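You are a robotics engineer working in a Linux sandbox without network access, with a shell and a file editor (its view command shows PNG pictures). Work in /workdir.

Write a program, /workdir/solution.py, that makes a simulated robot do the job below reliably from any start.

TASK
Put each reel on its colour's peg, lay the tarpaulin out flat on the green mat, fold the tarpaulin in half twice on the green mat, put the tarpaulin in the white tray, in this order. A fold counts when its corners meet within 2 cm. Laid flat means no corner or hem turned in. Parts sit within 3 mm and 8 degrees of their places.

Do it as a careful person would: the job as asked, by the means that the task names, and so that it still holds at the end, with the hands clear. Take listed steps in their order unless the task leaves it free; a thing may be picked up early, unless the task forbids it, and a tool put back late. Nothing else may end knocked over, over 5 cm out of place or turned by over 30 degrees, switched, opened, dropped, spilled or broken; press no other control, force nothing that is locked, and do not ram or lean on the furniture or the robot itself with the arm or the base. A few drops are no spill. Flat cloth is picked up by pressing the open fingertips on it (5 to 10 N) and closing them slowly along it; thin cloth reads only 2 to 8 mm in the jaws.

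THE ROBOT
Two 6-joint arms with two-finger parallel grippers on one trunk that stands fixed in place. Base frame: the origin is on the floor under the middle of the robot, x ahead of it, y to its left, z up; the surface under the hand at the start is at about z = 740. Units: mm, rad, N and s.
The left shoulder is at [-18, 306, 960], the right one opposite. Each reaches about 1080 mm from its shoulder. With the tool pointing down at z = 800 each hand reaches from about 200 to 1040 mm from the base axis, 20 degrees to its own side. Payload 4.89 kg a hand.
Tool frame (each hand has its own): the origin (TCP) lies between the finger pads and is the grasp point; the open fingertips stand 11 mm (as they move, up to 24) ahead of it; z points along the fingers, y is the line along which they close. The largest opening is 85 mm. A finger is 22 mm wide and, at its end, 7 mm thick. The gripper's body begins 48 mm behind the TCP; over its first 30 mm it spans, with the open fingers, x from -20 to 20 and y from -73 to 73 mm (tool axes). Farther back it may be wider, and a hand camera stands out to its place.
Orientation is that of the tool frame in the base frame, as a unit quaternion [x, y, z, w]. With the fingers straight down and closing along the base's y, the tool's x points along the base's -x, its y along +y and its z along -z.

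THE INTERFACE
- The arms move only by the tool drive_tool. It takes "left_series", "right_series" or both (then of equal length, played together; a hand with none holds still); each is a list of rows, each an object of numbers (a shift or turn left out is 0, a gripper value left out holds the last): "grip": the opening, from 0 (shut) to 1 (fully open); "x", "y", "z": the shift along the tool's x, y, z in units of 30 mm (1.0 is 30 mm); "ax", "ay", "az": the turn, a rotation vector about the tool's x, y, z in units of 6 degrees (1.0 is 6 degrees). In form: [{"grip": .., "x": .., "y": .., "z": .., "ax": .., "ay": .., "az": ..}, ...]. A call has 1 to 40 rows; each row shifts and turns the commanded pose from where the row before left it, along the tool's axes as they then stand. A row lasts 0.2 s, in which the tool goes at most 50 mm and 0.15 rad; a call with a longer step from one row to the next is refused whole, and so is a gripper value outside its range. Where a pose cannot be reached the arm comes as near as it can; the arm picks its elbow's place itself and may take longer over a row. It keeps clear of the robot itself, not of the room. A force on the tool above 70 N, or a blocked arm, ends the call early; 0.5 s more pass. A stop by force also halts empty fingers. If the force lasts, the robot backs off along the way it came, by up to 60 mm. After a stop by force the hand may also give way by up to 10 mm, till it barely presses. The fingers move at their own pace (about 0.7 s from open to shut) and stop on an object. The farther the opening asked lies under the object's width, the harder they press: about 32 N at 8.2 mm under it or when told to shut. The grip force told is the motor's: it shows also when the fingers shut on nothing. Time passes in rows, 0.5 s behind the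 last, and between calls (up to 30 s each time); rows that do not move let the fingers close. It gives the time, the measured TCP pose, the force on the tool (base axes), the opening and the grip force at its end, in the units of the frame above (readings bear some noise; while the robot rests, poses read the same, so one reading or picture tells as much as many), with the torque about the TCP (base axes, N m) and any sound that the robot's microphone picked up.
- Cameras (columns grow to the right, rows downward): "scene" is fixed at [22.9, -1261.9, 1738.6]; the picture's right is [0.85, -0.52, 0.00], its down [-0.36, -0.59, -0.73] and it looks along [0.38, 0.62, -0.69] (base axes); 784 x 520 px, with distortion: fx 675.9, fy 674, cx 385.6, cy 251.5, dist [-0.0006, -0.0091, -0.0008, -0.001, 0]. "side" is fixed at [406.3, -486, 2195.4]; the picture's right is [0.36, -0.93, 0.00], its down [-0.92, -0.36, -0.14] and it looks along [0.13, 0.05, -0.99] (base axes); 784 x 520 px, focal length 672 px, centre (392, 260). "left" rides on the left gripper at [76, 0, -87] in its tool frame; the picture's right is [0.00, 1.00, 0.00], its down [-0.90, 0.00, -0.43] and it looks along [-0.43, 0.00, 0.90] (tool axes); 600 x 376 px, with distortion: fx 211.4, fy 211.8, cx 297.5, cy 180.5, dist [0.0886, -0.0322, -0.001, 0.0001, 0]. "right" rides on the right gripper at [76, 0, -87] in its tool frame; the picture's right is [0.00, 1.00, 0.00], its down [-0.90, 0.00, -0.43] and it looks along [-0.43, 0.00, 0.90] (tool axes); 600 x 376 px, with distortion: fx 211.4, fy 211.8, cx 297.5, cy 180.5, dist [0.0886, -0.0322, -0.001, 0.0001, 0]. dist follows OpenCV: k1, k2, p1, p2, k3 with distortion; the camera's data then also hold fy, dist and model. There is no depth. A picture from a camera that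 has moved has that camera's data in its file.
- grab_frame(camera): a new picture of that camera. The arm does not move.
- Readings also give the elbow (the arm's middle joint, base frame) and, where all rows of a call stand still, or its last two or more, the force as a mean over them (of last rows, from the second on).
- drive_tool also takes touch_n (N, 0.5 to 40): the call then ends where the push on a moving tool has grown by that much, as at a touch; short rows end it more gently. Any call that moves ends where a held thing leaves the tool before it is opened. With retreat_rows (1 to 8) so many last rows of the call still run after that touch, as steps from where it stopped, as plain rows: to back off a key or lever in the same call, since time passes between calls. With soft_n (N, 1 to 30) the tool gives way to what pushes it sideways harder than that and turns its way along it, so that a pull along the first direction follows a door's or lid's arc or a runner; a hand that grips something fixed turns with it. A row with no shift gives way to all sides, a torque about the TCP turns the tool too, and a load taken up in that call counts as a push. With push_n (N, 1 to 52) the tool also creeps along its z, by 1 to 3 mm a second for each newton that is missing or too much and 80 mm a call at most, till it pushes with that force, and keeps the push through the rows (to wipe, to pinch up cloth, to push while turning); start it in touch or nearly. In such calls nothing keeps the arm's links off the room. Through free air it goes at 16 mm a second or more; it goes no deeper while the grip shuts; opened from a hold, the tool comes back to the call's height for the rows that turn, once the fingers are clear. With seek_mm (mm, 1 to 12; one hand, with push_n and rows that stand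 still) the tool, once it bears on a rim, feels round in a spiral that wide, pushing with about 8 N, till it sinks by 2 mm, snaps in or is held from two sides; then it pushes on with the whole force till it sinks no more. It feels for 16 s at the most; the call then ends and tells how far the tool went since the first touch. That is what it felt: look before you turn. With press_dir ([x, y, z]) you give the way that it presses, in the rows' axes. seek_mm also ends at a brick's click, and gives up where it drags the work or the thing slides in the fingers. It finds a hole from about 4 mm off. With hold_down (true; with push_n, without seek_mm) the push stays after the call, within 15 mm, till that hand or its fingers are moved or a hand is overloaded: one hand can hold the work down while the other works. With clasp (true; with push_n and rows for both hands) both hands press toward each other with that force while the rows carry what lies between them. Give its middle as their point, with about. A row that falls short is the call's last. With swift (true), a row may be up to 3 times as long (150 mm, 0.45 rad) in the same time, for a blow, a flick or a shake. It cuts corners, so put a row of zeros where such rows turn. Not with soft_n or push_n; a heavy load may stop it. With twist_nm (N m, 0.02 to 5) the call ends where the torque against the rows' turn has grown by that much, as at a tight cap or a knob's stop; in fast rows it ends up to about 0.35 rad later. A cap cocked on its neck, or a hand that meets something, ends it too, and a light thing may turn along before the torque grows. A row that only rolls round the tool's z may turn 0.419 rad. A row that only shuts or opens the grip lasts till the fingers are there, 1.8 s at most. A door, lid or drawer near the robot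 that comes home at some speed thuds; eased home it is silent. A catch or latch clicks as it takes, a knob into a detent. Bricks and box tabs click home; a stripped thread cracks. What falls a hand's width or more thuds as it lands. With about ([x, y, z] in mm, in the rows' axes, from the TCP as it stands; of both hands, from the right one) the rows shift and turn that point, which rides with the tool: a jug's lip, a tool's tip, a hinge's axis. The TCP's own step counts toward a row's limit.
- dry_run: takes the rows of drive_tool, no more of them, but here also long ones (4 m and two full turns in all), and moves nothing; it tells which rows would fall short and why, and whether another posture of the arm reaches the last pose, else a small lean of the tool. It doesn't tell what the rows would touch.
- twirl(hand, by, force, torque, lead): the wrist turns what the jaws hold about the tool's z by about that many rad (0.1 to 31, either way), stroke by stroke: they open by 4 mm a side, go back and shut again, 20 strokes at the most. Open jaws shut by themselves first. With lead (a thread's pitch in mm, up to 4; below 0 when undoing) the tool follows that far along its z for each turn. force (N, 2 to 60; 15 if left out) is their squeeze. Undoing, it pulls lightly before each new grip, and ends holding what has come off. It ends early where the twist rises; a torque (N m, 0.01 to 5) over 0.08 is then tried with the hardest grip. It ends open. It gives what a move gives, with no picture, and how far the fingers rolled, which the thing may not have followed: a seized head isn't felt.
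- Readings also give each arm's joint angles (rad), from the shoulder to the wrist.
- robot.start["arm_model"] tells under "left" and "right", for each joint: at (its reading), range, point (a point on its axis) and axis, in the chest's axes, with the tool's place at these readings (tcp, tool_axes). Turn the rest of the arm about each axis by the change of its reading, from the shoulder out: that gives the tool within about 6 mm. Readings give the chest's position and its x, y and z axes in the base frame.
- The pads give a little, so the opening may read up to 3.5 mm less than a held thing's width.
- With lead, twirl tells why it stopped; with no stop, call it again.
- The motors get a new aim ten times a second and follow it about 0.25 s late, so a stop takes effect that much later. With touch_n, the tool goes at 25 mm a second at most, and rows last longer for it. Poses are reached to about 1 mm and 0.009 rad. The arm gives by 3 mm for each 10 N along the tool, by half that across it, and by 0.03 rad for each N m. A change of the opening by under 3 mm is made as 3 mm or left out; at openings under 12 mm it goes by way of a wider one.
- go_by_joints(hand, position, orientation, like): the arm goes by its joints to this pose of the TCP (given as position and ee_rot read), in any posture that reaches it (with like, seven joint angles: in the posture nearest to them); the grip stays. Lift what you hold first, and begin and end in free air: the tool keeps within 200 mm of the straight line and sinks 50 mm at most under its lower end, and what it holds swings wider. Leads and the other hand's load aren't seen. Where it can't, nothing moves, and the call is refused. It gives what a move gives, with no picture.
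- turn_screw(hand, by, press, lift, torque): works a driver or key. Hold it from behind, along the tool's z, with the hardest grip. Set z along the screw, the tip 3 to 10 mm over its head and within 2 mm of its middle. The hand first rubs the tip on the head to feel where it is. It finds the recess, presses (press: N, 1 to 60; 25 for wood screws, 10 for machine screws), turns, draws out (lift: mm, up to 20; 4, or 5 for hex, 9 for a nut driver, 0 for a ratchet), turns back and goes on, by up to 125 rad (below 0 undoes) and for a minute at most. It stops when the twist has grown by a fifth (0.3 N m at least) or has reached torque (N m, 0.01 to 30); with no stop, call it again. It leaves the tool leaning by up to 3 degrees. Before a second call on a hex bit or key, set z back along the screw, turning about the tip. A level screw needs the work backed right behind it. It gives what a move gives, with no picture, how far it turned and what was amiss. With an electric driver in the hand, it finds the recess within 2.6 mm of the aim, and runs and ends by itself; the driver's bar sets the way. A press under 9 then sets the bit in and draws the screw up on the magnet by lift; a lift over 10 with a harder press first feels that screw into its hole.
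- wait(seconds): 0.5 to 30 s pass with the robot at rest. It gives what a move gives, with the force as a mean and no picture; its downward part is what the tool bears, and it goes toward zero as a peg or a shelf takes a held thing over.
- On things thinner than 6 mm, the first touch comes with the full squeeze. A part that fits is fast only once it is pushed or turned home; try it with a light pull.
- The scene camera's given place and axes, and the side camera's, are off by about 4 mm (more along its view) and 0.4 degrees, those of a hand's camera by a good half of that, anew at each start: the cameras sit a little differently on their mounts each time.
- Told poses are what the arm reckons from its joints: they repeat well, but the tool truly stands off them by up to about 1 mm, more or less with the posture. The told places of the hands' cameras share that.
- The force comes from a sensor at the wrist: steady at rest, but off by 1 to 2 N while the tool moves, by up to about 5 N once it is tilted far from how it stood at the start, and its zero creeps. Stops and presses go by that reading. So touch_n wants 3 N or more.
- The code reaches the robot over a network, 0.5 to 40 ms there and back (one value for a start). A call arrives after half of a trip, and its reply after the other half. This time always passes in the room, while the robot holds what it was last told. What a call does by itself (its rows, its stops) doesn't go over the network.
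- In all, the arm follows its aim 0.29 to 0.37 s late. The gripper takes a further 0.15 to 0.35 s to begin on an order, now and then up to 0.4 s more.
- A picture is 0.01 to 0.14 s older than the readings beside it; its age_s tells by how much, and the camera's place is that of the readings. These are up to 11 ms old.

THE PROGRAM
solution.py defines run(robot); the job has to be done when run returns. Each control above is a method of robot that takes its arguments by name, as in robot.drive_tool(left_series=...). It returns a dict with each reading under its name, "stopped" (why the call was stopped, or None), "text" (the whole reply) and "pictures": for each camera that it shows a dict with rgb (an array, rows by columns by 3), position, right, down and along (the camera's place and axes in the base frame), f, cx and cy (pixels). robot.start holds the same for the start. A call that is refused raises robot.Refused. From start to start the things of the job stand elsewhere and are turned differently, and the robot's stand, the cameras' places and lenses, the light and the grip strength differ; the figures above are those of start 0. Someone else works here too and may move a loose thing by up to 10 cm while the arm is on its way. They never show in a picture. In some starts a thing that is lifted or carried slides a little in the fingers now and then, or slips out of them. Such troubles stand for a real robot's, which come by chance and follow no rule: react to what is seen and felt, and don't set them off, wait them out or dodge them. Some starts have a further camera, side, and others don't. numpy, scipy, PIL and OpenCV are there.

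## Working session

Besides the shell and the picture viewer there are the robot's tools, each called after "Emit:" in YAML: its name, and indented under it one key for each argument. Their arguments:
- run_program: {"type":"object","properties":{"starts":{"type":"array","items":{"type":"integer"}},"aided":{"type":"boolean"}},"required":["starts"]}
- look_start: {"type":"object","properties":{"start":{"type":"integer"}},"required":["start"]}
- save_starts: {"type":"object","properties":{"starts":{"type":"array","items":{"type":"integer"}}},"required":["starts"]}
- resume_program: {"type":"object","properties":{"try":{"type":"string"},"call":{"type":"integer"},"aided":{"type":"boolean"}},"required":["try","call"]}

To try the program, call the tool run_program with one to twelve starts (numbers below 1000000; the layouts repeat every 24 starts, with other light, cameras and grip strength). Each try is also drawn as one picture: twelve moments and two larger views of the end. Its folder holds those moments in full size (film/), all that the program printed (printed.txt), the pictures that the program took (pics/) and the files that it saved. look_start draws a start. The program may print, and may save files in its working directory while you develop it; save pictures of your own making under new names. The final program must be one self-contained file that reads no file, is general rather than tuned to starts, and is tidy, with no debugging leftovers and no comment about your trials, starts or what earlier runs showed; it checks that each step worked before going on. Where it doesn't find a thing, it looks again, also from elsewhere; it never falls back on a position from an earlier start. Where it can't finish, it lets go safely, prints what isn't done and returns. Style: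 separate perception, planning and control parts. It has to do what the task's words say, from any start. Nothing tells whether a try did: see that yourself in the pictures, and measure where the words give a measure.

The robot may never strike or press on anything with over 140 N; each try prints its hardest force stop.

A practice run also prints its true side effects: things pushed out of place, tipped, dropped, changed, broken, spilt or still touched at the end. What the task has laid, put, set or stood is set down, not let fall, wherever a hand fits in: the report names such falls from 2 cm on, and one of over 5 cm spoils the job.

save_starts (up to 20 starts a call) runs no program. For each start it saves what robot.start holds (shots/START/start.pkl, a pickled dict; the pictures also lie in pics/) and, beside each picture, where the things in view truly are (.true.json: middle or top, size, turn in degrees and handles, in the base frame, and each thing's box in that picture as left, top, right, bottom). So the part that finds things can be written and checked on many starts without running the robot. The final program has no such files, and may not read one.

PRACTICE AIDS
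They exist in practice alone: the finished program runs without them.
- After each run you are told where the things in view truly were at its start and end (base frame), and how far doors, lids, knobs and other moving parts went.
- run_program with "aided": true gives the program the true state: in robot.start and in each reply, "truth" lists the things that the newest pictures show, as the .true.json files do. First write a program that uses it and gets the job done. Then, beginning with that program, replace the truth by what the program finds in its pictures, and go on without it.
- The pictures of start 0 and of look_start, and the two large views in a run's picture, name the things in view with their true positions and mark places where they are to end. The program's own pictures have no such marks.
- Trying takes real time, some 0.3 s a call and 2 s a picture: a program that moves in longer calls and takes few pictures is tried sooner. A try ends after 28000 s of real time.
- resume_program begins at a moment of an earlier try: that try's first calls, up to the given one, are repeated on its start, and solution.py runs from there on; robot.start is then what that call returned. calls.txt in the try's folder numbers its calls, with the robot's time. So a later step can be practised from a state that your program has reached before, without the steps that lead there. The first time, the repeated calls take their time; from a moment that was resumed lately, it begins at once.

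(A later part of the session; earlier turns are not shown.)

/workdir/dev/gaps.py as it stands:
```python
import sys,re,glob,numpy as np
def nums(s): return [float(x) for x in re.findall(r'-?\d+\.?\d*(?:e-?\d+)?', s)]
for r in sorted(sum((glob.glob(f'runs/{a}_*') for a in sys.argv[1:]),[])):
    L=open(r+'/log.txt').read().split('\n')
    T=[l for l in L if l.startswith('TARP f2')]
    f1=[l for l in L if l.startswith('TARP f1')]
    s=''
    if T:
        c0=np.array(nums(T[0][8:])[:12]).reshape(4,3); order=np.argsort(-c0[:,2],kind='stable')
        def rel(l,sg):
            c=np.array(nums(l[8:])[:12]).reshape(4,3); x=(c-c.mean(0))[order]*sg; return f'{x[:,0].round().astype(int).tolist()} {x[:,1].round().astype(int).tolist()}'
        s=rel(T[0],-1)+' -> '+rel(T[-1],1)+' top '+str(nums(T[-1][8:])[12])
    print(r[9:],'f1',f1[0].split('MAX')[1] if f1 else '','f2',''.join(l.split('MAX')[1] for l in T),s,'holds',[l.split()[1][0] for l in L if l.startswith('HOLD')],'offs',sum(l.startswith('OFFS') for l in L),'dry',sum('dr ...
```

```bash
cd /workdir; python3 dev/gaps.py 054; grep -v "dry\|STOP" runs/054_start972/log.txt | tail -70 | cut -c1-260
```

```text
start254 f1  9.6 f2  10.0 9.2 10.4 15.1 [-1, 1, -4, 5] [0, -2, 2, -2] -> [-3, -3, -5, 10] [1, -2, 1, -1] top 766.0 holds ['T', 'T'] offs 3 dry 4 ['Done.']
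start960 f1  15.0 f2  22.2 21.7 19.3 [-9, 7, 9, -6] [2, 3, -10, 5] -> [4, 4, -12, 6] [5, -6, -3, 4] top 765.0 holds ['T', 'T'] offs 2 dry 4 ['Done.']
start961 f1  8.8 f2  7.9 7.9 9.0 12.0 [0, 0, -4, 4] [3, -3, 2, -1] -> [0, -2, -5, 7] [4, -4, 0, 0] top 766.0 holds ['T', 'T'] offs 2 dry 4 ['Done.']
start964 f1  10.5 f2  10.0 8.8 10.5 13.3 [-1, 1, -4, 5] [3, -4, 2, -2] -> [0, -2, -6, 8] [4, -4, 1, -2] top 769.0 holds ['T', 'T'] offs 2 dry 4 ['Done.']
start970 f1  9.3 f2  9.6 8.8 9.8 9.1 [-2, -1, -3, 5] [2, -4, 4, -1] -> [1, -2, -3, 4] [2, -5, 4, 0] top 776.0 holds ['T', 'T'] offs 1 dry 4 ['Done.']
start972 f1  9.2 f2  8.8 9.5 11.7 22.9 23.2 23.4 22.8 25.8 27.7 26.0 [0, 0, -2, 4] [-3, -2, 4, 0] -> [11, 0, 2, -12] [2, 0, 8, -8] top 765.0 holds ['T', 'T', 'F', 'F'] offs 1 dry 6 ['The fingers did not hold the whole hem.', 'The fingers did not hold the whole hem.', 'The fingers did not hold the whole hem.', 'Stopped: the fingers got no hold of its hem.', 'Not done: the tarpaulin in the tray.']
start975 f1  9.9 f2  8.7 8.8 8.5 8.3 [2, 2, -4, 2] [2, -4, 2, -1] -> [0, 0, -4, 4] [3, -4, 2, 0] top 768.0 holds ['T', 'T'] offs 2 dry 4 ['Done.']
start976 f1  9.2 f2  10.4 9.7 9.5 13.2 [0, 0, -3, 3] [4, -2, 2, -4] -> [0, -3, -4, 8] [6, -3, 1, -4] top 769.0 holds ['T', 'T'] offs 2 dry 4 ['Done.']
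start977 f1  9.9 f2  10.7 10.7 10.5 8.2 [-3, -1, -3, 6] [2, -4, 2, 0] -> [0, -2, -2, 3] [4, -4, 2, -3] top 769.0 holds ['T', 'T'] offs 1 dry 4 ['Done.']
start978 f1  f2   holds [] offs 0 dry 0 []
start979 f1  10.8 f2  9.8 9.8 11.1 10.5 [-1, 0, -3, 5] [4, -4, 3, -2] -> [0, 0, -2, 2] [5, -4, 2, -4] top 769.0 holds ['T', 'T'] offs 2 dry 4 ['Done.']
start984 f1  13.1 f2  25.4 25.7 25.7 22.8 [-14, 2, -6, 18] [38, 56, 40, -135] -> [41, 51, 42, -135] [-2, -18, -8, 28] top 776.0 holds ['T', 'T'] offs 3 dry 4 ['Done.']
  #164 t320.3 r1030 2 rows {'push_n': 5.0} ('l', [535.7, 142.7, 768.1], [-2.7, -0.6, 5.6], 42.5) 
  #165 t321.6 r1036 3 rows {} ('l', [535.9, 142.9, 823.9], [0.1, -0.3, -0.4], 42.5) 
  #166 t323.5 r1039 3 rows {} ('l', [564.9, 143.2, 898.8], [0.0, -0.2, -0.2], 84.7) 
  #167 grab left
SHEET 2 [[542.7 145.2] 3.0 [112.5 183.6]] exp [[535.6 143. ] 0.6 [136.3 173.9]] [[491, 51], [600, 56], [597, 244], [482, 230]]
TARP f2 [[481, 231, 754], [476, 220, 760], [496, 231, 756], [487, 228, 758]] top 767.0 open 0.23 {'01': [5, 11, -6], '02': [-15, 0, -2], '03': [-6, 3, -4], '12': [-20, -11, 4], '13': [-11, -8, 2], '23': [9, 3, -2]} MAX 23.2
SLIDE {'left': (array([530.6, 144.3]), array([535.9, 141.6]))} [[535.9 141.6] 0.0 [136.8 182.9]]
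  #168 t325.3 r1043 2 rows {} ('l', [530.5, 144.1, 828.5], [0.4, 0.1, -0.1], 42.5) 
  #169 t326.6 r1046 3 rows {} ('l', [531.0, 144.1, 771.8], [0.2, 0.0, 0.3], 42.5) 
  #170 t328.1 r1053 4 rows {'push_n': 5.0} ('l', [530.8, 144.2, 768.5], [-0.4, 0.2, 3.9], 42.5) 
PRESS 42.0 5.0 {'l': (array([-0.4,  0.2,  3.9]), array([-11.,  40.,  10.]), np.float64(4.2), -6)}
  #171 t328.9 r1057 1 rows {'push_n': 5.0} ('l', [535.9, 141.4, 768.4], [-2.0, 0.4, 5.0], 42.7) 
  #172 t330.2 r1062 3 rows {} ('l', [535.6, 141.4, 824.6], [-0.1, -0.1, -0.7], 42.5) 
  #173 t331.9 r1064 2 rows {} ('l', [566.7, 141.6, 897.4], [-0.4, 0.0, -0.3], 85.2) 
  #174 grab left
SHEET 2 [[545.3 143.2] 2.3 [114.5 184.9]] exp [[535.9 141.6] 0.0 [136.8 182.9]] [[493, 49], [603, 53], [602, 240], [483, 231]]
TARP f2 [[489, 230, 758], [483, 218, 763], [503, 229, 758], [494, 226, 760]] top 768.0 open 0.23 {'01': [6, 12, -5], '02': [-14, 1, 0], '03': [-5, 4, -2], '12': [-20, -11, 5], '13': [-11, -8, 3], '23': [9, 3, -2]} MAX 23.4
SLIDE {'left': (array([534.1, 142.7]), array([536. , 140.5]))} [[536.  140.5] -0.4 [136.9 184.8]]
  #175 t333.7 r1068 2 rows {} ('l', [534.1, 143.1, 828.5], [0.2, 0.1, 0.1], 42.0) 
  #176 t335.0 r1071 3 rows {} ('l', [533.8, 142.7, 771.2], [0.6, 0.1, 0.7], 42.0) 
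  #177 t336.4 r1079 4 rows {'push_n': 5.0} ('l', [534.0, 142.8, 769.1], [-0.5, 0.4, 3.1], 42.0) 
PRESS 42.0 5.0 {'l': (array([-0.5,  0.4,  3.1]), array([20., 20.,  0.]), np.float64(4.7), 0)}
  #178 t337.3 r1084 1 rows {'push_n': 5.0} ('l', [536.0, 140.3, 768.7], [-1.3, 1.2, 4.8], 42.0) 
  #179 t338.6 r1089 3 rows {} ('l', [535.8, 140.4, 824.6], [0.2, -0.1, -0.5], 42.0) 
  #180 t340.5 r1091 3 rows {} ('l', [565.8, 140.1, 899.3], [0.0, -0.2, -0.6], 84.7) 
  #181 grab left
SHEET 2 [[548.  140.8] 0.3 [113.6 186.4]] exp [[536.  140.5] -0.4 [136.9 184.8]] [[493, 47], [603, 48], [607, 236], [490, 232]]
TARP f2 [[494, 228, 761], [488, 216, 764], [507, 228, 760], [498, 224, 762]] top 768.0 open 0.23 {'01': [6, 12, -3], '02': [-13, 0, 1], '03': [-4, 4, -1], '12': [-19, -12, 4], '13': [-10, -8, 2], '23': [9, 4, -2]} MAX 22.8
  #182 t344.3 r1096 15 rows {} ('l', [473.4, 210.7, 840.5], [0.9, 0.0, -1.5], 84.7) ('r', [474.5, 67.0, 840.0], [-3.2, -0.4, 0.4], 85.2) 
  #183 t347.0 r1102 10 rows {} ('l', [517.2, 212.4, 740.9], [0.0, -0.2, -1.5], 84.7) ('r', [517.2, 67.0, 741.4], [-4.2, -0.6, -0.1], 85.2) 
  #184 t348.9 r1107 6 rows {} ('l', [517.7, 210.6, 776.4], [0.3, 0.4, -2.1], 84.7) ('r', [519.3, 67.5, 776.2], [-3.4, 0.1, -0.3], 85.2) 
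  #185 t351.9 r1120 12 rows {} ('l', [478.0, 212.1, 766.9], [2.7, -0.3, 5.0], 5.5) ('r', [478.0, 66.6, 764.0], [-3.7, -0.2, 0.6], 0.0) 
HOLD False {'left': array([72.2, -0. ,  1. ]), 'right': array([-72.2,  -0. ,  -1. ])} open [5.5, 0.0]
PRINT The fingers did not hold the whole hem.
  #186 t355.0 r1134 12 rows {} ('l', [518.7, 211.9, 773.2], [0.0, 0.0, -1.6], 85.2) ('r', [519.7, 67.6, 776.5], [-3.5, -0.4, -0.1], 85.2) 
  #187 t358.3 r1147 13 rows {} ('l', [473.1, 212.1, 840.8], [0.4, 0.1, -1.8], 85.2) ('r', [474.3, 66.4, 840.6], [-3.8, -0.2, -0.1], 85.2) 
  #188 t360.8 r1150 9 rows {} ('r', [325.1, -107.9, 1040.4], [-0.2, 0.4, -0.2], 85.2) 
  #189 t364.4 r1154 15 rows {} ('l', [566.3, 139.8, 899.4], [-0.4, 0.2, -0.3], 85.2) 
  #190 grab left
SHEET 2 [[537.6 138.5] 1.0 [118.5 176. ]] exp [[536.3 140.6] -0.4 [136.9 186.2]] [[483, 54], [593, 47], [601, 235], [474, 218]]
TARP f2 [[486, 228, 751], [476, 216, 757], [499, 227, 753], [488, 224, 752]] top 765.0 open 0.23 {'01': [10, 12, -6], '02': [-13, 1, -2], '03': [-2, 4, -1], '12': [-23, -11, 4], '13': [-12, -8, 5], '23': [11, 3, 1]} MAX 25.8
SLIDE {'left': (array([528.7, 138.7]), array([533. , 143.4]))} [[533.  143.4] 0.8 [136.3 174.9]]
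  #191 t366.5 r1158 3 rows {} ('l', [527.9, 138.4, 828.0], [0.2, 0.1, 0.3], 42.5) 
  #192 t367.7 r1160 3 rows {} ('l', [529.2, 139.1, 770.9], [0.1, 0.0, 0.5], 42.5) 
  #193 t369.2 r1167 4 rows {'push_n': 5.0} ('l', [529.3, 139.1, 768.1], [-0.4, 0.4, 3.9], 42.5) 
PRESS 42.0 5.0 {'l': (array([-0.4,  0.4,  3.9]), array([-10.,  20.,  10.]), np.float64(3.8), 0)}
  #194 t370.1 r1172 1 rows {'push_n': 5.0} ('l', [532.7, 143.1, 768.3], [-1.6, -1.0, 3.7], 42.5) 
  #195 t371.3 r1177 3 rows {} ('l', [533.0, 143.2, 824.5], [-0.1, 0.1, -0.7], 42.5) 
  #196 t373.2 r1179 3 rows {} ('l', [563.4, 143.4, 899.3], [-0.1, 0.2, -0.2], 85.2) 
  #197 grab left
SHEET 2 [[541.3 142.3] 3.1 [119.2 178.7]] exp [[533.  143.4] 0.8 [136.3 174.9]] [[489, 53], [600, 53], [601, 241], [475, 222]]
TARP f2 [[487, 230, 752], [476, 217, 759], [500, 230, 754], [489, 226, 754]] top 766.0 open 0.23 {'01': [11, 13, -7], '02': [-13, 0, -2], '03': [-2, 4, -2], '12': [-24, -13, 5], '13': [-13, -9, 5], '23': [11, 4, 0]} MAX 27.7
  #198 t377.1 r1187 15 rows {} ('l', [474.0, 201.3, 840.7], [0.7, 0.2, -1.4], 85.2) ('r', [473.8, 72.7, 840.6], [-3.9, -0.2, -0.3], 85.2) 
  #199 t379.8 r1194 10 rows {} ('l', [517.1, 201.6, 740.3], [0.2, 0.0, -1.5], 85.2) ('r', [517.3, 72.9, 741.0], [-3.8, 0.1, 0.1], 85.2) 
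  #200 t381.6 r1201 6 rows {} ('l', [518.2, 201.2, 777.0], [0.3, 0.1, -1.9], 85.2) ('r', [519.1, 73.7, 776.3], [-3.5, -0.6, 0.1], 85.2) 
  #201 t384.7 r1216 12 rows {} ('l', [478.3, 200.4, 766.6], [2.4, -0.4, 5.2], 5.5) ('r', [478.5, 72.0, 763.7], [-3.8, -0.1, -0.2], 0.0) 
HOLD False {'left': array([63.8, -0. ,  1. ]), 'right': array([-63.8,   0. ,  -1. ])} open [5.5, 0.0]
PRINT The fingers did not hold the whole hem.
  #202 t387.8 r1233 12 rows {} ('l', [518.1, 200.7, 773.7], [-0.3, 0.0, -1.5], 85.2) ('r', [519.3, 72.7, 776.7], [-3.8, 0.2, -0.6], 85.2) 
  #203 t391.1 r1243 13 rows {} ('l', [472.7, 201.4, 841.0], [0.5, 0.2, -1.9], 85.2) ('r', [474.1, 73.2, 841.1], [-3.7, -0.3, -0.8], 85.2) 
  #204 t393.6 r1245 9 rows {} ('r', [323.8, -107.2, 1038.7], [0.5, 0.0, -0.4], 85.2) 
  #205 t397.4 r1248 15 rows {} ('l', [562.1, 142.1, 902.1], [0.1, 0.4, -0.4], 85.2) 
  #206 grab left
SHEET 2 [[541.8 140.1] 1.0 [117.4 176.6]] exp [[532.6 142. ] 1.4 [136.5 177.9]] [[484, 54], [598, 50], [603, 237], [482, 220]]
TARP f2 [[490, 234, 744], [476, 218, 744], [499, 228, 751], [488, 226, 747]] top 765.0 open 0.23 {'01': [14, 16, 0], '02': [-9, 6, -7], '03': [2, 8, -3], '12': [-23, -10, -7], '13': [-12, -8, -3], '23': [11, 2, 4]} MAX 26.0
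PRINT Stopped: the fingers got no hold of its hem.
PRINT Not done: the tarpaulin in the tray.
  #207 t399.3 r1253 6 rows {} ('l', [420.0, 222.0, 1040.4], [-0.1, -0.2, -0.3], 85.2) 
  #208 t400.2 r1254 1 rows {} ('r', [325.0, -106.8, 1039.6], [0.2, -0.1, -0.9], 85.2) 
END 03:52:48 400.2
```

```bash
cd /workdir; grep -v "dry" runs/054_start972/log.txt | sed -n '/^SHIFT/,/#163/p' | cut -c1-330
```

```text
SHIFT [ 8.1 -0.2 -0. ] [ 0.  1. -0.]
SLIDE {'left': (array([699.2, 145.2]), array([708.5, 193.3]))} [[708.5 193.3] 90.4 [180.  277.2]]
  #105 t191.4 r490 12 rows {} ('l', [699.6, 144.8, 827.9], [0.4, -0.3, 0.5], 42.5) 
  #106 t192.6 r492 3 rows {} ('l', [699.9, 145.4, 771.2], [0.3, -0.1, 0.6], 42.5) 
  #107 t194.1 r499 4 rows {'push_n': 5.0} ('l', [699.9, 145.1, 766.2], [-0.6, 0.2, 5.6], 42.7) 
PRESS 42.0 5.0 {'l': (array([-0.6,  0.2,  5.6]), array([90., 31.,  0.]), np.float64(1.9), 3)}
  #108 t202.2 r544 37 rows {'push_n': 5.0} ('l', [708.8, 193.2, 766.4], [-0.3, 0.3, 6.4], 42.5) 
  #109 t203.5 r549 3 rows {} ('l', [707.4, 193.6, 823.9], [0.4, 0.1, -0.2], 42.5) 
  #110 t206.5 r553 12 rows {} ('l', [708.8, 192.6, 1060.2], [0.5, 0.0, -0.4], 85.2) 
  #111 grab left
SHEET 1 [[710.7 190.7] 84.0 [180.5 275.5]] exp [[708.5 193.3] 90.4 [180.  277.2]] [[840, 84], [855, 265], [581, 297], [566, 117]]
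TARP f1 [[839, 88, 745], [832, 92, 743], [567, 123, 743], [575, 119, 745]] top 755.0 open 0.52 {'01': [7, -4, 2], '23': [-8, 4, -2]} MAX 9.2
  #112 t208.5 r557 6 rows {} ('l', [563.1, 137.4, 954.5], [0.2, -0.3, 0.3], 85.2) 
  #113 grab left
SLIDE {'left': (array([643.3, 197.7]), array([543.5, 133.2]))} [[611.3 132.3] -0.8 [275.5 180.5]]
  #114 t210.5 r561 6 rows {} ('l', [643.8, 197.6, 828.5], [0.0, -0.3, 0.2], 42.0) 
  #115 t211.7 r564 3 rows {} ('l', [642.9, 197.2, 771.2], [0.1, 0.0, 0.7], 42.0) 
  #116 t213.2 r570 4 rows {'push_n': 5.0} ('l', [643.0, 197.3, 766.3], [-0.6, -0.1, 4.7], 42.0) 
PRESS 42.0 5.0 {'l': (array([-0.6, -0.1,  4.7]), array([ -5.,  51., -10.]), np.float64(1.9), -4)}
  #117 t215.5 r584 8 rows {'push_n': 5.0} ('l', [543.7, 133.7, 766.4], [1.3, 0.4, 3.8], 42.5) 
  #118 t216.8 r588 3 rows {} ('l', [543.5, 134.0, 824.5], [0.2, -0.6, -0.4], 42.0) 
  #119 t219.2 r592 9 rows {} ('l', [611.3, 131.9, 1058.6], [-0.1, -0.4, -0.3], 85.2) 
  #120 grab left
SHEET 1 [[614.9 132.9] -0.4 [269.9 176.3]] exp [[611.3 132.3] -0.8 [275.5 180.5]] [[482, 50], [750, 40], [749, 220], [478, 222]]
TARP f1 [[750, 43, 746], [743, 47, 743], [480, 53, 727], [485, 50, 738]] top 752.0 open 0.51 {'01': [7, -4, 3], '23': [-5, 3, -11]} MAX 12.4
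  #121 t223.1 r599 15 rows {} ('l', [473.7, 202.2, 840.4], [0.7, 0.3, -1.0], 85.2) ('r', [473.9, 69.5, 840.2], [-4.0, -0.1, -0.1], 85.2) 
  #122 t225.8 r604 10 rows {} ('l', [516.1, 202.6, 740.7], [0.1, -0.2, -1.2], 85.2) ('r', [518.2, 69.5, 740.9], [-4.2, -0.3, -0.1], 85.2) 
  #123 t227.6 r614 6 rows {} ('l', [518.7, 202.6, 777.7], [0.5, 0.2, -1.9], 85.2) ('r', [519.3, 69.8, 776.6], [-4.4, -0.3, -0.5], 85.2) 
  #124 t230.7 r635 12 rows {} ('l', [478.2, 201.7, 766.1], [3.0, 0.0, 5.5], 2.4) ('r', [478.0, 68.6, 764.1], [-3.5, -0.4, 1.7], 2.9) 
HOLD True {'left': array([66., -0.,  1.]), 'right': array([-66.,   0.,  -1.])} open [2.4, 2.9]
  #125 t233.7 r661 11 rows {} ('l', [562.5, 199.5, 877.3], [0.2, 0.0, 0.0], 2.4) ('r', [560.7, 66.7, 879.9], [0.6, 0.4, -0.1], 2.4) 
  #126 t236.9 r686 13 rows {} ('l', [731.8, 194.0, 778.6], [-0.7, 0.0, 1.9], 2.4) ('r', [727.9, 62.4, 778.6], [1.1, 0.8, -0.1], 2.4) 
  #127 grab right
  #128 grab left
OFFS -1 [-2.1 -1.6] other [-8.9 -2.9] flap 24.2 lean -0.2
  #129 t238.3 r696 1 rows {} ('l', [731.5, 194.2, 777.1], [-0.1, 0.0, 0.6], 19.7) ('r', [727.6, 62.2, 778.2], [1.0, 0.9, -0.6], 20.4) 
  #130 t240.2 r705 6 rows {} ('l', [744.9, 193.8, 846.4], [-0.2, -0.2, -0.4], 19.7) ('r', [741.9, 58.3, 846.3], [0.8, 0.8, -0.6], 20.4) 
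  #131 t243.3 r710 12 rows {} ('r', [396.1, -185.0, 1041.1], [0.1, 0.0, -0.2], 85.2) 
  #132 t246.3 r714 12 rows {} ('l', [708.8, 130.9, 905.2], [0.2, 0.1, -0.4], 84.7) 
  #133 grab left
SHEET 2 [[683.8 127.6] -1.3 [132.5 186.6]] exp [[680.2 130.5] -1.9 [137.7 176.1]] [[614, 32], [746, 37], [754, 219], [621, 223]]
TARP f2 [[748, 38, 745], [742, 42, 743], [746, 45, 750], [746, 44, 747]] top 760.0 open 0.27 {'01': [6, -4, 2], '02': [2, -7, -5], '03': [2, -6, -2], '12': [-4, -3, -7], '13': [-4, -2, -4], '23': [0, 1, 3]} MAX 8.8
  #134 t248.9 r719 9 rows {} ('l', [654.9, -100.6, 993.5], [0.6, 0.2, -0.3], 84.7) 
  #135 grab left
SLIDE {'left': (array([683.8, 127.6]), array([683.8, 142.5]))} [[683.8 142.5] 178.7 [132.5 186.6]]
  #136 t252.3 r725 12 rows {} ('l', [685.3, 127.6, 828.7], [0.3, -0.2, -0.1], 42.0) 
  #137 t253.6 r729 3 rows {} ('l', [683.8, 126.8, 770.9], [0.1, -0.3, 0.1], 42.0) 
  #138 t255.1 r736 4 rows {'push_n': 5.0} ('l', [683.8, 126.6, 767.9], [-0.6, 0.4, 5.9], 42.5) 
PRESS 42.0 5.0 {'l': (array([-0.6,  0.4,  5.9]), array([ 51.,  59., -10.]), np.float64(3.6), 1)}
  #139 t262.5 r784 34 rows {'push_n': 5.0} ('l', [683.1, 142.9, 767.9], [0.0, -0.2, 5.3], 42.0) 
  #140 t263.8 r789 3 rows {} ('l', [682.9, 142.7, 824.9], [0.0, 0.0, -0.7], 42.0) 
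  #141 t266.9 r794 12 rows {} ('l', [714.5, 142.5, 897.2], [0.0, -0.1, -0.3], 85.2) 
  #142 grab left
SHEET 2 [[683.6 139.7] 176.2 [136.9 186.3]] exp [[683.8 142.5] 178.7 [132.5 186.6]] [[760, 232], [623, 233], [607, 52], [744, 42]]
TARP f2 [[624, 236, 745], [630, 232, 743], [625, 228, 750], [625, 230, 747]] top 760.0 open 0.27 {'01': [-6, 4, 2], '02': [-1, 8, -5], '03': [-1, 6, -2], '12': [5, 4, -7], '13': [5, 2, -4], '23': [0, -2, 3]} MAX 9.5
SLIDE {'left': (array([683.6, 139.7]), array([538.5, 140.1]))} [[538.5 140.1] -0.5 [136.9 186.3]]
  #143 t268.0 r797 2 rows {} ('l', [683.1, 140.1, 828.0], [0.6, -0.1, 0.3], 42.5) 
  #144 t269.3 r800 3 rows {} ('l', [684.0, 139.8, 771.6], [0.0, -0.5, 0.2], 42.5) 
  #145 t270.8 r806 4 rows {'push_n': 5.0} ('l', [684.2, 139.8, 768.0], [-1.0, 0.5, 5.8], 42.7) 
PRESS 42.0 5.0 {'l': (array([-1. ,  0.5,  5.8]), array([  3.,  40., -20.]), np.float64(3.7), -4)}
  #146 t273.9 r826 12 rows {'push_n': 5.0} ('l', [538.7, 138.6, 767.6], [1.4, -0.5, 4.7], 42.7) 
  #147 t275.1 r832 3 rows {} ('l', [537.7, 138.8, 824.3], [0.2, 0.0, -0.7], 42.5) 
  #148 t277.0 r835 3 rows {} ('l', [568.3, 139.3, 899.1], [0.3, 0.0, -0.4], 85.2) 
  #149 grab left
SHEET 2 [[540.5 139.2] -0.2 [130.8 178.4]] exp [[538.5 140.1] -0.5 [136.9 186.3]] [[475, 55], [604, 45], [608, 234], [475, 223]]
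TARP f2 [[477, 231, 730], [483, 227, 731], [475, 224, 739], [478, 225, 733]] top 760.0 open 0.26 {'01': [-6, 4, -1], '02': [2, 7, -9], '03': [-1, 6, -3], '12': [8, 3, -8], '13': [5, 2, -2], '23': [-3, -1, 6]} MAX 11.7
  #150 t281.0 r843 15 rows {} ('l', [473.7, 203.1, 841.5], [0.5, -0.2, -1.8], 85.2) ('r', [474.8, 75.3, 842.2], [-3.9, -0.4, -0.2], 85.2) 
  #151 t283.7 r849 10 rows {} ('l', [517.4, 202.6, 740.5], [0.1, 0.2, -1.8], 85.2) ('r', [517.3, 74.6, 739.8], [-4.3, 0.2, -0.6], 85.2) 
  #152 t285.5 r859 6 rows {} ('l', [518.0, 203.1, 776.5], [0.5, 0.1, -2.1], 85.2) ('r', [518.5, 75.5, 777.1], [-4.2, 0.2, -0.1], 85.2) 
  #153 t288.6 r879 12 rows {} ('l', [478.2, 202.0, 767.2], [3.4, 0.2, 6.9], 4.3) ('r', [478.9, 73.6, 765.6], [-2.6, 0.2, 4.4], 4.3) 
HOLD True {'left': array([63.7, -0. ,  1. ]), 'right': array([-63.7,   0. ,  -1. ])} open [4.3, 4.3]
  #154 t295.5 r922 31 rows {} ('l', [803.1, -32.7, 924.3], [0.1, 0.1, -1.7], 4.1) ('r', [801.0, -162.0, 932.3], [-3.7, 0.7, -0.2], 4.1) 
  #155 t302.6 r963 32 rows {} ('l', [478.0, 202.2, 770.5], [-2.2, 1.1, 7.5], 4.1) ('r', [478.1, 73.3, 768.1], [-4.7, 0.0, 4.9], 4.1) 
PRINT The fingers did not hold the whole hem.
  #156 t305.6 r984 12 rows {} ('l', [519.7, 202.4, 773.5], [-0.7, 0.0, -1.3], 85.2) ('r', [520.2, 74.4, 774.5], [-3.9, 0.1, 0.5], 85.2) 
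  #157 t308.9 r996 13 rows {} ('l', [473.1, 202.0, 840.4], [0.3, 0.3, -2.1], 85.2) ('r', [473.7, 75.5, 841.3], [-3.7, 0.3, 0.1], 85.2) 
  #158 t311.4 r1000 9 rows {} ('r', [322.9, -106.5, 1039.5], [0.6, 0.6, -0.3], 85.2) 
  #159 t315.1 r1005 15 rows {} ('l', [566.8, 139.2, 899.9], [0.0, 0.1, -0.1], 85.2) 
  #160 grab left
SHEET 2 [[529.8 142.8] 9.2 [108.2 176.9]] exp [[537.7 139.3] -0.7 [136.5 178.1]] [[485, 48], [596, 62], [569, 247], [469, 214]]
TARP f2 [[470, 224, 715], [464, 214, 715], [472, 224, 734], [468, 218, 724]] top 761.0 open 0.22 {'01': [6, 10, 0], '02': [-2, 0, -19], '03': [2, 6, -9], '12': [-8, -10, -19], '13': [-4, -4, -9], '23': [4, 6, 10]} MAX 22.9
SLIDE {'left': (array([516.1, 139.6]), array([535.6, 143. ]))} [[535.6 143. ] 0.6 [136.3 173.9]]
  #161 t316.4 r1008 3 rows {} ('l', [515.9, 139.6, 828.0], [0.2, 0.0, 0.3], 42.5) 
  #162 t317.8 r1013 3 rows {} ('l', [516.6, 139.3, 770.8], [0.4, 0.0, 0.1], 42.5) 
  #163 t319.3 r1022 4 rows {'push_n': 5.0} ('l', [516.7, 139.4, 767.6], [-0.3, 0.2, 4.1], 42.5) 
```

```bash
cd /workdir; grep -n "dry" runs/054_start972/log.txt | cut -c1-250; grep -n "SURVEY" runs/054_start972/log.txt | cut -c1-300; grep -n "^ *15[345]" runs/054_start972/calls.txt | cut -c1-600; ls runs/054_start972; sed -n 296,330p dev/src/c_planning.py
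```

```text
105:  dry every row is in reach
106:  dry every row is in reach
154:  dry every row is in reach
196:  dry every row is in reach
245:  dry every row is in reach
270:  dry every row is in reach
24:SURVEY mat [[708.5 233. ] 0.0 [330. 410.]] limit 414 bay [[751.1 -99.3] 0.3 [240. 198.]] tray [[713.1 -99.5] 0.3 [330. 210.]] {'red': array([735. , 163.9]), 'black': array([786.6, 247.7]), 'yellow': array([606.1, 233.5]), 'green': array([681.3,  59.4])}
153:153 277.2 s dry_run
154:154 281.0 s drive_tool
155:155 283.7 s drive_tool
calls.txt
film
film.png
log.txt
pics
printed.txt
solution.py
        if any(shares) and abs(turned.angle - now.angle) < 2.2:
            spot = (now.size / 2 - SLIDE_INSET) * shares
            fit = least_squares(misfit, [0, 5] * 3, bounds=([-1.35, 0] * 3, [1.35, 400] * 3), x_scale=[1, 200] * 3,
                                args=(spot, turned), max_nfev=20)
            options.append((fit.cost, spot, [now] + trailing(now, spot, fit.x)))
    plans = []
    for cost, spot, stages in sorted(options, key=lambda option: option[0])[:8]:
        for hand in HANDS:
            paths = _press_paths(space, hand, [stage.at(*spot) for stage in stages], [stage.angle for stage in stages])
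            plans += [(cost + 100 * lean, SlidePlan({hand: poses}, stages[-1])) for lean, poses in paths[:1]]
    return cheapest(plans)


def slack(corners, size):
    """How much each side falls short of its length, as [axis][side]."""
    return np.array([[size[0] - apart(corners[0], corners[1]), size[0] - apart(corners[3], corners[2])],
                     [size[1] - apart(corners[0], corners[3]), size[1] - apart(corners[1], corners[2])]])


def plan_stretch(space, sheet, size, axis):
    """Two hands press near opposite hems and draw the slack out of the sheet, along the side that has most."""
    first, second = slack(sheet.corners, size)[axis].clip(0.1)
    ends = sheet.corners[[[0, 3], [1, 2]] if axis == 0 else [[0, 1], [3, 2]]]
    for share in np.clip(1.5 * (second - first) / (second + first), -1, 1) * np.array([1, 0.6, 0.3, 0]):
        weight = 0.5 + share * (0.5 - SLIDE_INSET / size[1 - axis])
        hems = [at_height((1 - weight) * one + weight * other, 0) for one, other in ends]
        outward = unit(hems[1] - hems[0])
        travel = max(0.0, size[axis] - apart(*hems)) / 2 + 3
        lines = [[hem + side * outward * distance for distance in (-SLIDE_INSET + 6, -SLIDE_INSET + 6 + travel)]
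                 for hem, side in zip(hems, (-1, 1))]
        pairs = [(left[0] + right[0], left[1], right[1]) for order in (lines, lines[::-1])
                 for left, right in itertools.product(*(_press_paths(space, hand, line, [sheet.rect.angle] * 2)
                                                        for hand, line in zip(HANDS, order)))]
        for _, *paths in sorted(pairs, key=lambda pair: pair[0]):
            if all(space.gap(dict(zip(HANDS, poses))) > 15 for poses in zip(*paths)):
```

```bash
cd /workdir; ls runs | tail -40 | tr '\n' ' '; echo; for d in runs/053_start972 runs/053_start964 runs/053_start975 runs/054_start964 runs/054_start975 runs/054_start976 runs/054_start961; do echo $d; grep -v dry $d/log.txt | grep -A2 "^HOLD" | tail -3 | cut -c1-220; done; cat runs/054_start972/printed.txt
```

```text
046_start254 046_start960 046_start964 046_start970 046_start972 046_start975 046_start977 046_start978 046_start979 046_start984 047_start960 048_start960 049_start964 050_start964 051_start964 052_start964 053_start254 053_start961 053_start964 053_start966 053_start967 053_start970 053_start972 053_start973 053_start975 053_start976 053_start978 053_start979 054_start254 054_start960 054_start961 054_start964 054_start970 054_start972 054_start975 054_start976 054_start977 054_start978 054_start979 054_start984 
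runs/053_start972
HOLD True {'left': array([66.7, -0. ,  1. ]), 'right': array([-66.7,  -0. ,  -1. ])} open [6.7, 3.6]
  #253 t491.0 r1811 19 rows {} ('l', [689.3, 202.1, 888.4], [-0.2, -0.1, -1.5], 6.0) ('r', [706.8, 71.2, 888.0], [-4.2, -0.9, -0.6], 3.6) 
  #254 t493.9 r1852 11 rows {} ('l', [589.5, 203.2, 770.1], [0.7, -0.5, 0.3], 6.5) ('r', [606.5, 70.0, 770.5], [-3.4, 0.4, 0.8], 3.6) 
runs/053_start964
HOLD True {'left': array([60.2, -0. ,  1. ]), 'right': array([-60.2,   0. ,  -1. ])} open [4.1, 5.6]
  #262 t506.0 r2005 18 rows {} ('l', [692.8, 254.1, 878.9], [-1.9, -0.2, 1.4], 3.6) ('r', [705.2, 132.8, 879.2], [-1.1, 0.6, -1.6], 5.2) 
  #263 t508.7 r2039 10 rows {} ('l', [591.8, 254.0, 776.1], [-1.2, -0.3, 1.8], 3.6) ('r', [604.3, 132.7, 775.0], [-0.2, 0.5, -0.4], 5.2) 
runs/053_start975
HOLD False {'left': array([58.7,  0. ,  1. ]), 'right': array([-58.7,   0. ,  -1. ])} open [3.2, 3.6]
PRINT The fingers did not hold the whole hem.
  #239 t469.2 r1705 12 rows {} ('l', [519.9, 202.1, 776.4], [-0.7, 1.3, 0.9], 85.2) ('r', [520.2, 83.2, 776.2], [0.0, -0.4, 0.3], 84.8) 
runs/054_start964
HOLD True {'left': array([69.3, -0. ,  1. ]), 'right': array([-69.3,  -0. ,  -1. ])} open [4.3, 4.1]
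  #156 t294.4 r957 31 rows {} ('l', [804.1, 24.3, 931.0], [-1.4, -0.6, 1.1], 4.1) ('r', [805.7, -114.1, 931.6], [-0.3, -0.4, -1.3], 3.6) 
  #157 t297.7 r977 13 rows {} ('l', [704.1, 25.1, 774.9], [0.2, -0.7, 6.4], 4.1) ('r', [703.2, -113.2, 774.3], [0.6, 0.5, 2.7], 3.6) 
runs/054_start975
HOLD True {'left': array([68.5, -0. ,  1. ]), 'right': array([-68.5,  -0. ,  -1. ])} open [4.8, 4.0]
  #160 t300.6 r906 31 rows {} ('l', [806.6, -29.0, 929.2], [-0.9, 1.3, 1.0], 4.0) ('r', [801.3, -163.7, 931.2], [-0.4, -0.6, 0.2], 3.6) 
  #161 t303.8 r929 13 rows {} ('l', [706.6, -27.2, 775.7], [1.8, 1.7, 4.1], 4.0) ('r', [699.8, -162.8, 776.2], [1.5, 0.9, 4.1], 3.6) 
runs/054_start976
HOLD True {'left': array([67.3, -0. ,  1. ]), 'right': array([-67.3,  -0. ,  -1. ])} open [4.4, 4.1]
  #158 t300.5 r910 31 rows {} ('l', [803.9, -126.8, 929.8], [-1.0, 0.7, -1.2], 4.1) ('r', [801.4, -262.1, 935.6], [0.0, 0.6, -4.2], 4.1) 
  #159 t303.9 r931 13 rows {} ('l', [703.4, -128.9, 775.0], [1.9, 0.2, 3.2], 4.1) ('r', [700.6, -262.9, 774.0], [0.3, 1.7, -3.6], 4.1) 
runs/054_start961
HOLD True {'left': array([69.3, -0. ,  1. ]), 'right': array([-69.3,  -0. ,  -1. ])} open [4.3, 4.1]
  #159 t303.6 r912 31 rows {} ('l', [854.9, -78.4, 926.7], [-0.1, 1.3, -0.1], 4.1) ('r', [854.9, -214.9, 928.3], [0.3, 0.3, -2.4], 3.6) 
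  #160 t306.9 r931 13 rows {} ('l', [756.1, -78.2, 776.1], [3.6, 0.5, 4.8], 4.1) ('r', [752.8, -215.0, 776.1], [3.3, 0.4, 3.0], 3.6) 
The fingers did not hold the whole hem.
The fingers did not hold the whole hem.
The fingers did not hold the whole hem.
Stopped: the fingers got no hold of its hem.
Not done: the tarpaulin in the tray.
```

```bash
cd /workdir; grep -n " 295.5 s\| 288.6 s" runs/054_start972/calls.txt; cat dev/xb.sh; cat dev/x14.py; cat dev/build.sh
```

```text
157:157 288.6 s drive_tool
158:158 295.5 s drive_tool
#!/bin/bash
cd /workdir; cat dev/xlib.py $1 > dev/_x.py; dev/build.sh dev/_x.py; ls runs | tail -1
PARENT = '046'
DEFAULTS = {'REL': 16.0, 'LOOSE': 7, 'OV': 0, 'WAY': [(35, 2), (60, 40)], 'STEP': 12}
PARAMS = {51: {'REL': 12, 'WAY': [(0, -3), (35, -1), (60, 40)], 'STEP': 7}, 52: {'REL': 22, 'WAY': [(35, 2), (60, 40)], 'STEP': 7}}
def setup(job):
    k = _os.getcwd().split('start')[1]
    L = open(f'/workdir/runs/{PARENT}_start{k}/log.txt').read().split('\n')
    hs = [i for i, l in enumerate(L) if l.startswith('HOLD True')]
    x = _nums(L[max(j for j in range(hs[-1]) if L[j].startswith('SHEET 2'))])
    job.folds_done = 2
    job.measure(Rect(x[1:3], math.radians(x[3]), x[4:6]))
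    job.open_side = true_corners(job).mean(0) - job.sheet.rect.centre
def experiment(job):
    rig = job.rig
    setup(job)
    bay, overhangs = job.tray.bay.facing(job.space.mat.u), np.full(2, OVERHANG + OV)
    overhangs += np.array([LOOSE, 0])[::job.loose_side()]
    log('LOOSE', job.loose_side(), overhangs)
    plan = job.carry_by_hem(overhangs, lambda grasp: stow_plans(job.space, job.sheet, grasp, bay))
    snap(job, 'held')
    rig.grip(plan.grips, REL)
    poses = {h: rig.pose(h) for h in plan.grips}
    way = heading(plan.stations[-1].angle)
    rig.follow({h: [Pose(pose.p - a * way + b * UP, pose.R) for a, b in WAY] for h, pose in poses.items()}, STEP)
    job.measure(bay.grown(-10))
#!/bin/bash
# build.sh [variant file] : dev build ; build.sh final : clean build
cd /workdir
if [ "$1" = final ]; then cat dev/src/[a-e]_*.py > solution.py; else cat dev/src/[a-e]_*.py dev/src/z_harness.py ${1:-dev/v0.py} > solution.py; fi
python3 -c "import ast;ast.parse(open('/workdir/solution.py').read())" && wc -l solution.py; date
```

```bash
cd /workdir; grep -v "dry" runs/054_start978/log.txt | cut -c1-250 | head -80; cat runs/054_start978/printed.txt
```

```text
LAYOUT 9 {} 03:32:44
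  #1 t2.5 r3 6 rows {} ('r', [396.9, -186.4, 1040.1], [-0.5, 0.0, -0.1], 85.2) 
  #2 t4.3 r5 6 rows {} ('l', [696.9, 136.8, 1123.8], [0.0, 0.3, -0.1], 85.2) 
  #3 grab left
  #4 t8.9 r13 15 rows {} ('r', [522.4, -235.2, 838.0], [-0.6, -0.2, 0.2], 85.2) 
  #5 grab right
  #6 t12.1 r19 12 rows {} ('r', [624.0, -199.9, 836.6], [-0.6, -0.2, -0.5], 85.2) 
  #7 grab right
  #8 t15.2 r23 12 rows {} ('r', [659.3, -153.3, 837.0], [-0.5, -0.1, -0.2], 85.2) 
  #9 grab right
  #10 t18.4 r29 12 rows {} ('r', [557.3, -189.0, 837.5], [0.0, 0.1, -0.5], 85.2) 
  #11 grab right
CALIB right [-0.6  2.   1.3  1.7 -0.9  0.5] {'black': array([ 589.1, -268.9]), 'green': array([ 589.1, -219.9]), 'yellow': array([ 589.2, -171. ]), 'red': array([ 589.3, -122.1])}
  #12 t22.2 r35 15 rows {} ('r', [470.1, -426.9, 1039.6], [-0.4, 0.2, 0.0], 85.2) 
  #13 t25.3 r39 12 rows {} ('l', [585.1, -192.3, 831.2], [-0.1, -0.2, -0.5], 85.2) 
  #14 grab left
  #15 t28.4 r44 12 rows {} ('l', [663.1, -261.7, 835.3], [-1.2, -0.2, -0.8], 85.2) 
  #16 grab left
  #17 t31.6 r49 12 rows {} ('l', [592.1, -198.7, 833.5], [0.0, 0.4, -0.4], 85.2) 
  #18 grab left
  #19 t34.7 r53 12 rows {} ('l', [512.9, -124.5, 832.9], [-0.3, 0.3, -0.4], 85.2) 
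  #20 grab left
CALIB left [ 0.5  2.  -1.1  1.4  0.1  0.4] {'black': array([ 590.9, -268.6]), 'green': array([ 590.8, -219.5]), 'yellow': array([ 590.6, -170.5]), 'red': array([ 590.5, -121.5])}
SURVEY mat [[708.5 137. ] 0.0 [330. 410.]] limit 410 bay [[ 753.6 -194.1] 0.1 [240. 198.]] tray [[ 715.6 -194.2] 0.1 [330. 210.]] {'red': array([677.2,   8.9]), 'green': array([840.1, -40. ]), 'black': array([704.8, 186.7]), 'yellow': array([829.9,  
  #21 t42.8 r65 36 rows {} ('l', [703.3, 262.7, 825.9], [-0.2, 0.3, 0.2], 85.2) 
  #22 grab left
  #23 t44.3 r69 3 rows {} ('l', [613.5, 272.4, 825.8], [0.6, 0.1, -0.1], 85.2) 
  #24 grab left
TAKE left [617.6 195.2 771. ] 90.0 true [[617.0, 195.0, 755.0]]
  #25 t46.2 r72 2 rows {} ('l', [617.7, 195.0, 818.3], [-0.3, -0.3, -0.7], 50.4) 
  #26 t48.7 r75 4 rows {'touch_n': 8} ('l', [617.6, 195.2, 771.4], [0.4, 0.2, -0.7], 50.4) 
  #27 t50.9 r80 1 rows {} ('l', [617.6, 195.2, 771.5], [0.2, 0.5, -0.5], 28.4) 
  #28 t52.1 r82 3 rows {} ('l', [618.0, 196.0, 818.1], [0.5, 0.1, -0.8], 28.4) 
  #29 t56.2 r90 20 rows {} ('l', [593.2, -143.6, 817.4], [-0.2, 0.4, -0.5], 20.8) STOP stopped in row 18 (left hand): the held thing left the tool; the commanded pose is now the measured one
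PRINT The black reel: stopped in row 18 (left hand): the held thing left the tool; the commanded pose is now the measured one.
  #30 t57.0 r92 1 rows {} ('l', [593.0, -144.1, 828.2], [-0.9, -0.2, -0.8], 20.4) ('r', [470.3, -426.2, 1039.3], [-0.3, 0.0, -0.6], 85.2) 
  #31 t60.1 r96 12 rows {} ('l', [695.8, 6.8, 1125.1], [0.0, -0.1, -0.5], 84.8) 
  #32 grab left
  #33 t62.9 r100 9 rows {} ('l', [706.9, 44.2, 826.0], [-0.2, 0.0, -0.4], 84.8) 
  #34 grab left
RESCUE black [[651.7  -7.6] 3.0 [29. 29.]] False
TAKE left [642.7  -8.  772.5] 3.0 true [[651.0, -8.0, 756.0]]
  #35 t65.1 r104 6 rows {} ('l', [641.4, -8.0, 819.6], [-0.4, 0.6, -0.9], 43.6) 
  #36 t67.7 r107 4 rows {'touch_n': 8} ('l', [643.5, -7.7, 772.6], [-0.3, -0.1, -0.4], 43.6) 
  #37 t69.3 r110 1 rows {} ('l', [642.8, -8.0, 772.2], [-0.2, 0.5, 0.2], 26.0) 
  #38 t70.6 r115 3 rows {} ('l', [642.6, -8.5, 820.1], [-0.4, 0.4, -0.4], 26.0) 
  #39 t73.0 r121 9 rows {} ('l', [709.2, 136.3, 819.7], [-0.4, 0.0, -0.4], 20.8) STOP stopped in row 9 (left hand): the held thing left the tool; the commanded pose is now the measured one
PRINT The black reel: stopped in row 9 (left hand): the held thing left the tool; the commanded pose is now the measured one.
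  #40 t73.9 r122 1 rows {} ('l', [709.4, 136.7, 828.0], [0.0, -0.1, -0.7], 20.8) ('r', [470.2, -426.3, 1039.3], [-0.2, 0.1, -0.2], 85.2) 
  #41 t76.4 r126 9 rows {} ('l', [694.8, 7.3, 1125.1], [-0.6, 0.0, -0.1], 85.2) 
  #42 grab left
  #43 t77.9 r129 3 rows {} ('l', [634.5, 46.7, 1195.3], [0.3, 0.4, -0.7], 85.2) 
  #44 grab left
  #45 t79.5 r133 3 rows {} ('l', [699.2, -16.0, 1189.2], [0.2, 0.9, -0.3], 85.2) 
  #46 grab left
PRINT The black reel: no hand gets near it.
  #47 t80.8 r136 2 rows {} ('l', [695.0, 7.5, 1125.0], [0.3, 0.1, -0.1], 85.2) 
  #48 grab left
  #49 t82.3 r140 3 rows {} ('l', [635.9, 46.4, 1195.1], [-0.3, 0.7, -0.7], 85.2) 
  #50 grab left
  #51 t84.0 r143 3 rows {} ('l', [698.9, -15.6, 1188.6], [-0.1, 0.7, 0.5], 85.2) 
  #52 grab left
PRINT The black reel: no hand gets near it.
  #53 t85.3 r146 2 rows {} ('l', [695.0, 7.5, 1125.4], [-0.2, 0.2, 0.1], 85.2) 
  #54 grab left
  #55 t86.9 r149 3 rows {} ('l', [635.5, 46.3, 1195.7], [-0.1, -0.3, -0.4], 85.2) 
  #56 grab left
  #57 t88.4 r152 3 rows {} ('l', [698.1, -16.1, 1188.5], [0.1, 0.7, -0.4], 85.2) 
  #58 grab left
PRINT The black reel: no hand gets near it.
  #59 t89.7 r156 2 rows {} ('l', [695.9, 7.1, 1125.3], [0.1, 0.2, -0.3], 85.2) 
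  #60 grab left
  #61 t91.3 r159 3 rows {} ('l', [634.5, 47.1, 1195.5], [-0.1, -0.2, 0.4], 85.2) 
  #62 grab left
  #63 t92.8 r162 3 rows {} ('l', [699.2, -15.9, 1188.2], [-0.6, 0.5, -0.5], 85.2) 
  #64 grab left
PRINT The black reel: no hand gets near it.
  #65 t94.4 r165 2 rows {} ('l', [694.8, 7.0, 1125.2], [0.5, -0.1, -0.7], 85.2) 
  #66 grab left
  #67 t96.1 r169 3 rows {} ('l', [634.8, 47.8, 1195.3], [-0.1, 0.0, -0.4], 85.2) 
The black reel: stopped in row 18 (left hand): the held thing left the tool; the commanded pose is now the measured one.
The black reel: stopped in row 9 (left hand): the held thing left the tool; the commanded pose is now the measured one.
The black reel: no hand gets near it.
The black reel: no hand gets near it.
The black reel: no hand gets near it.
The black reel: no hand gets near it.
The black reel: no hand gets near it.
The black reel: no hand gets near it.
Stopped: the black reel could not be put on its peg.
Not done: the black reel on its peg; the green reel on its peg; the yellow reel on its peg; the red reel on its peg; laying the tarpaulin out; the first fold; the second fold; the tarpaulin in the tray.
```

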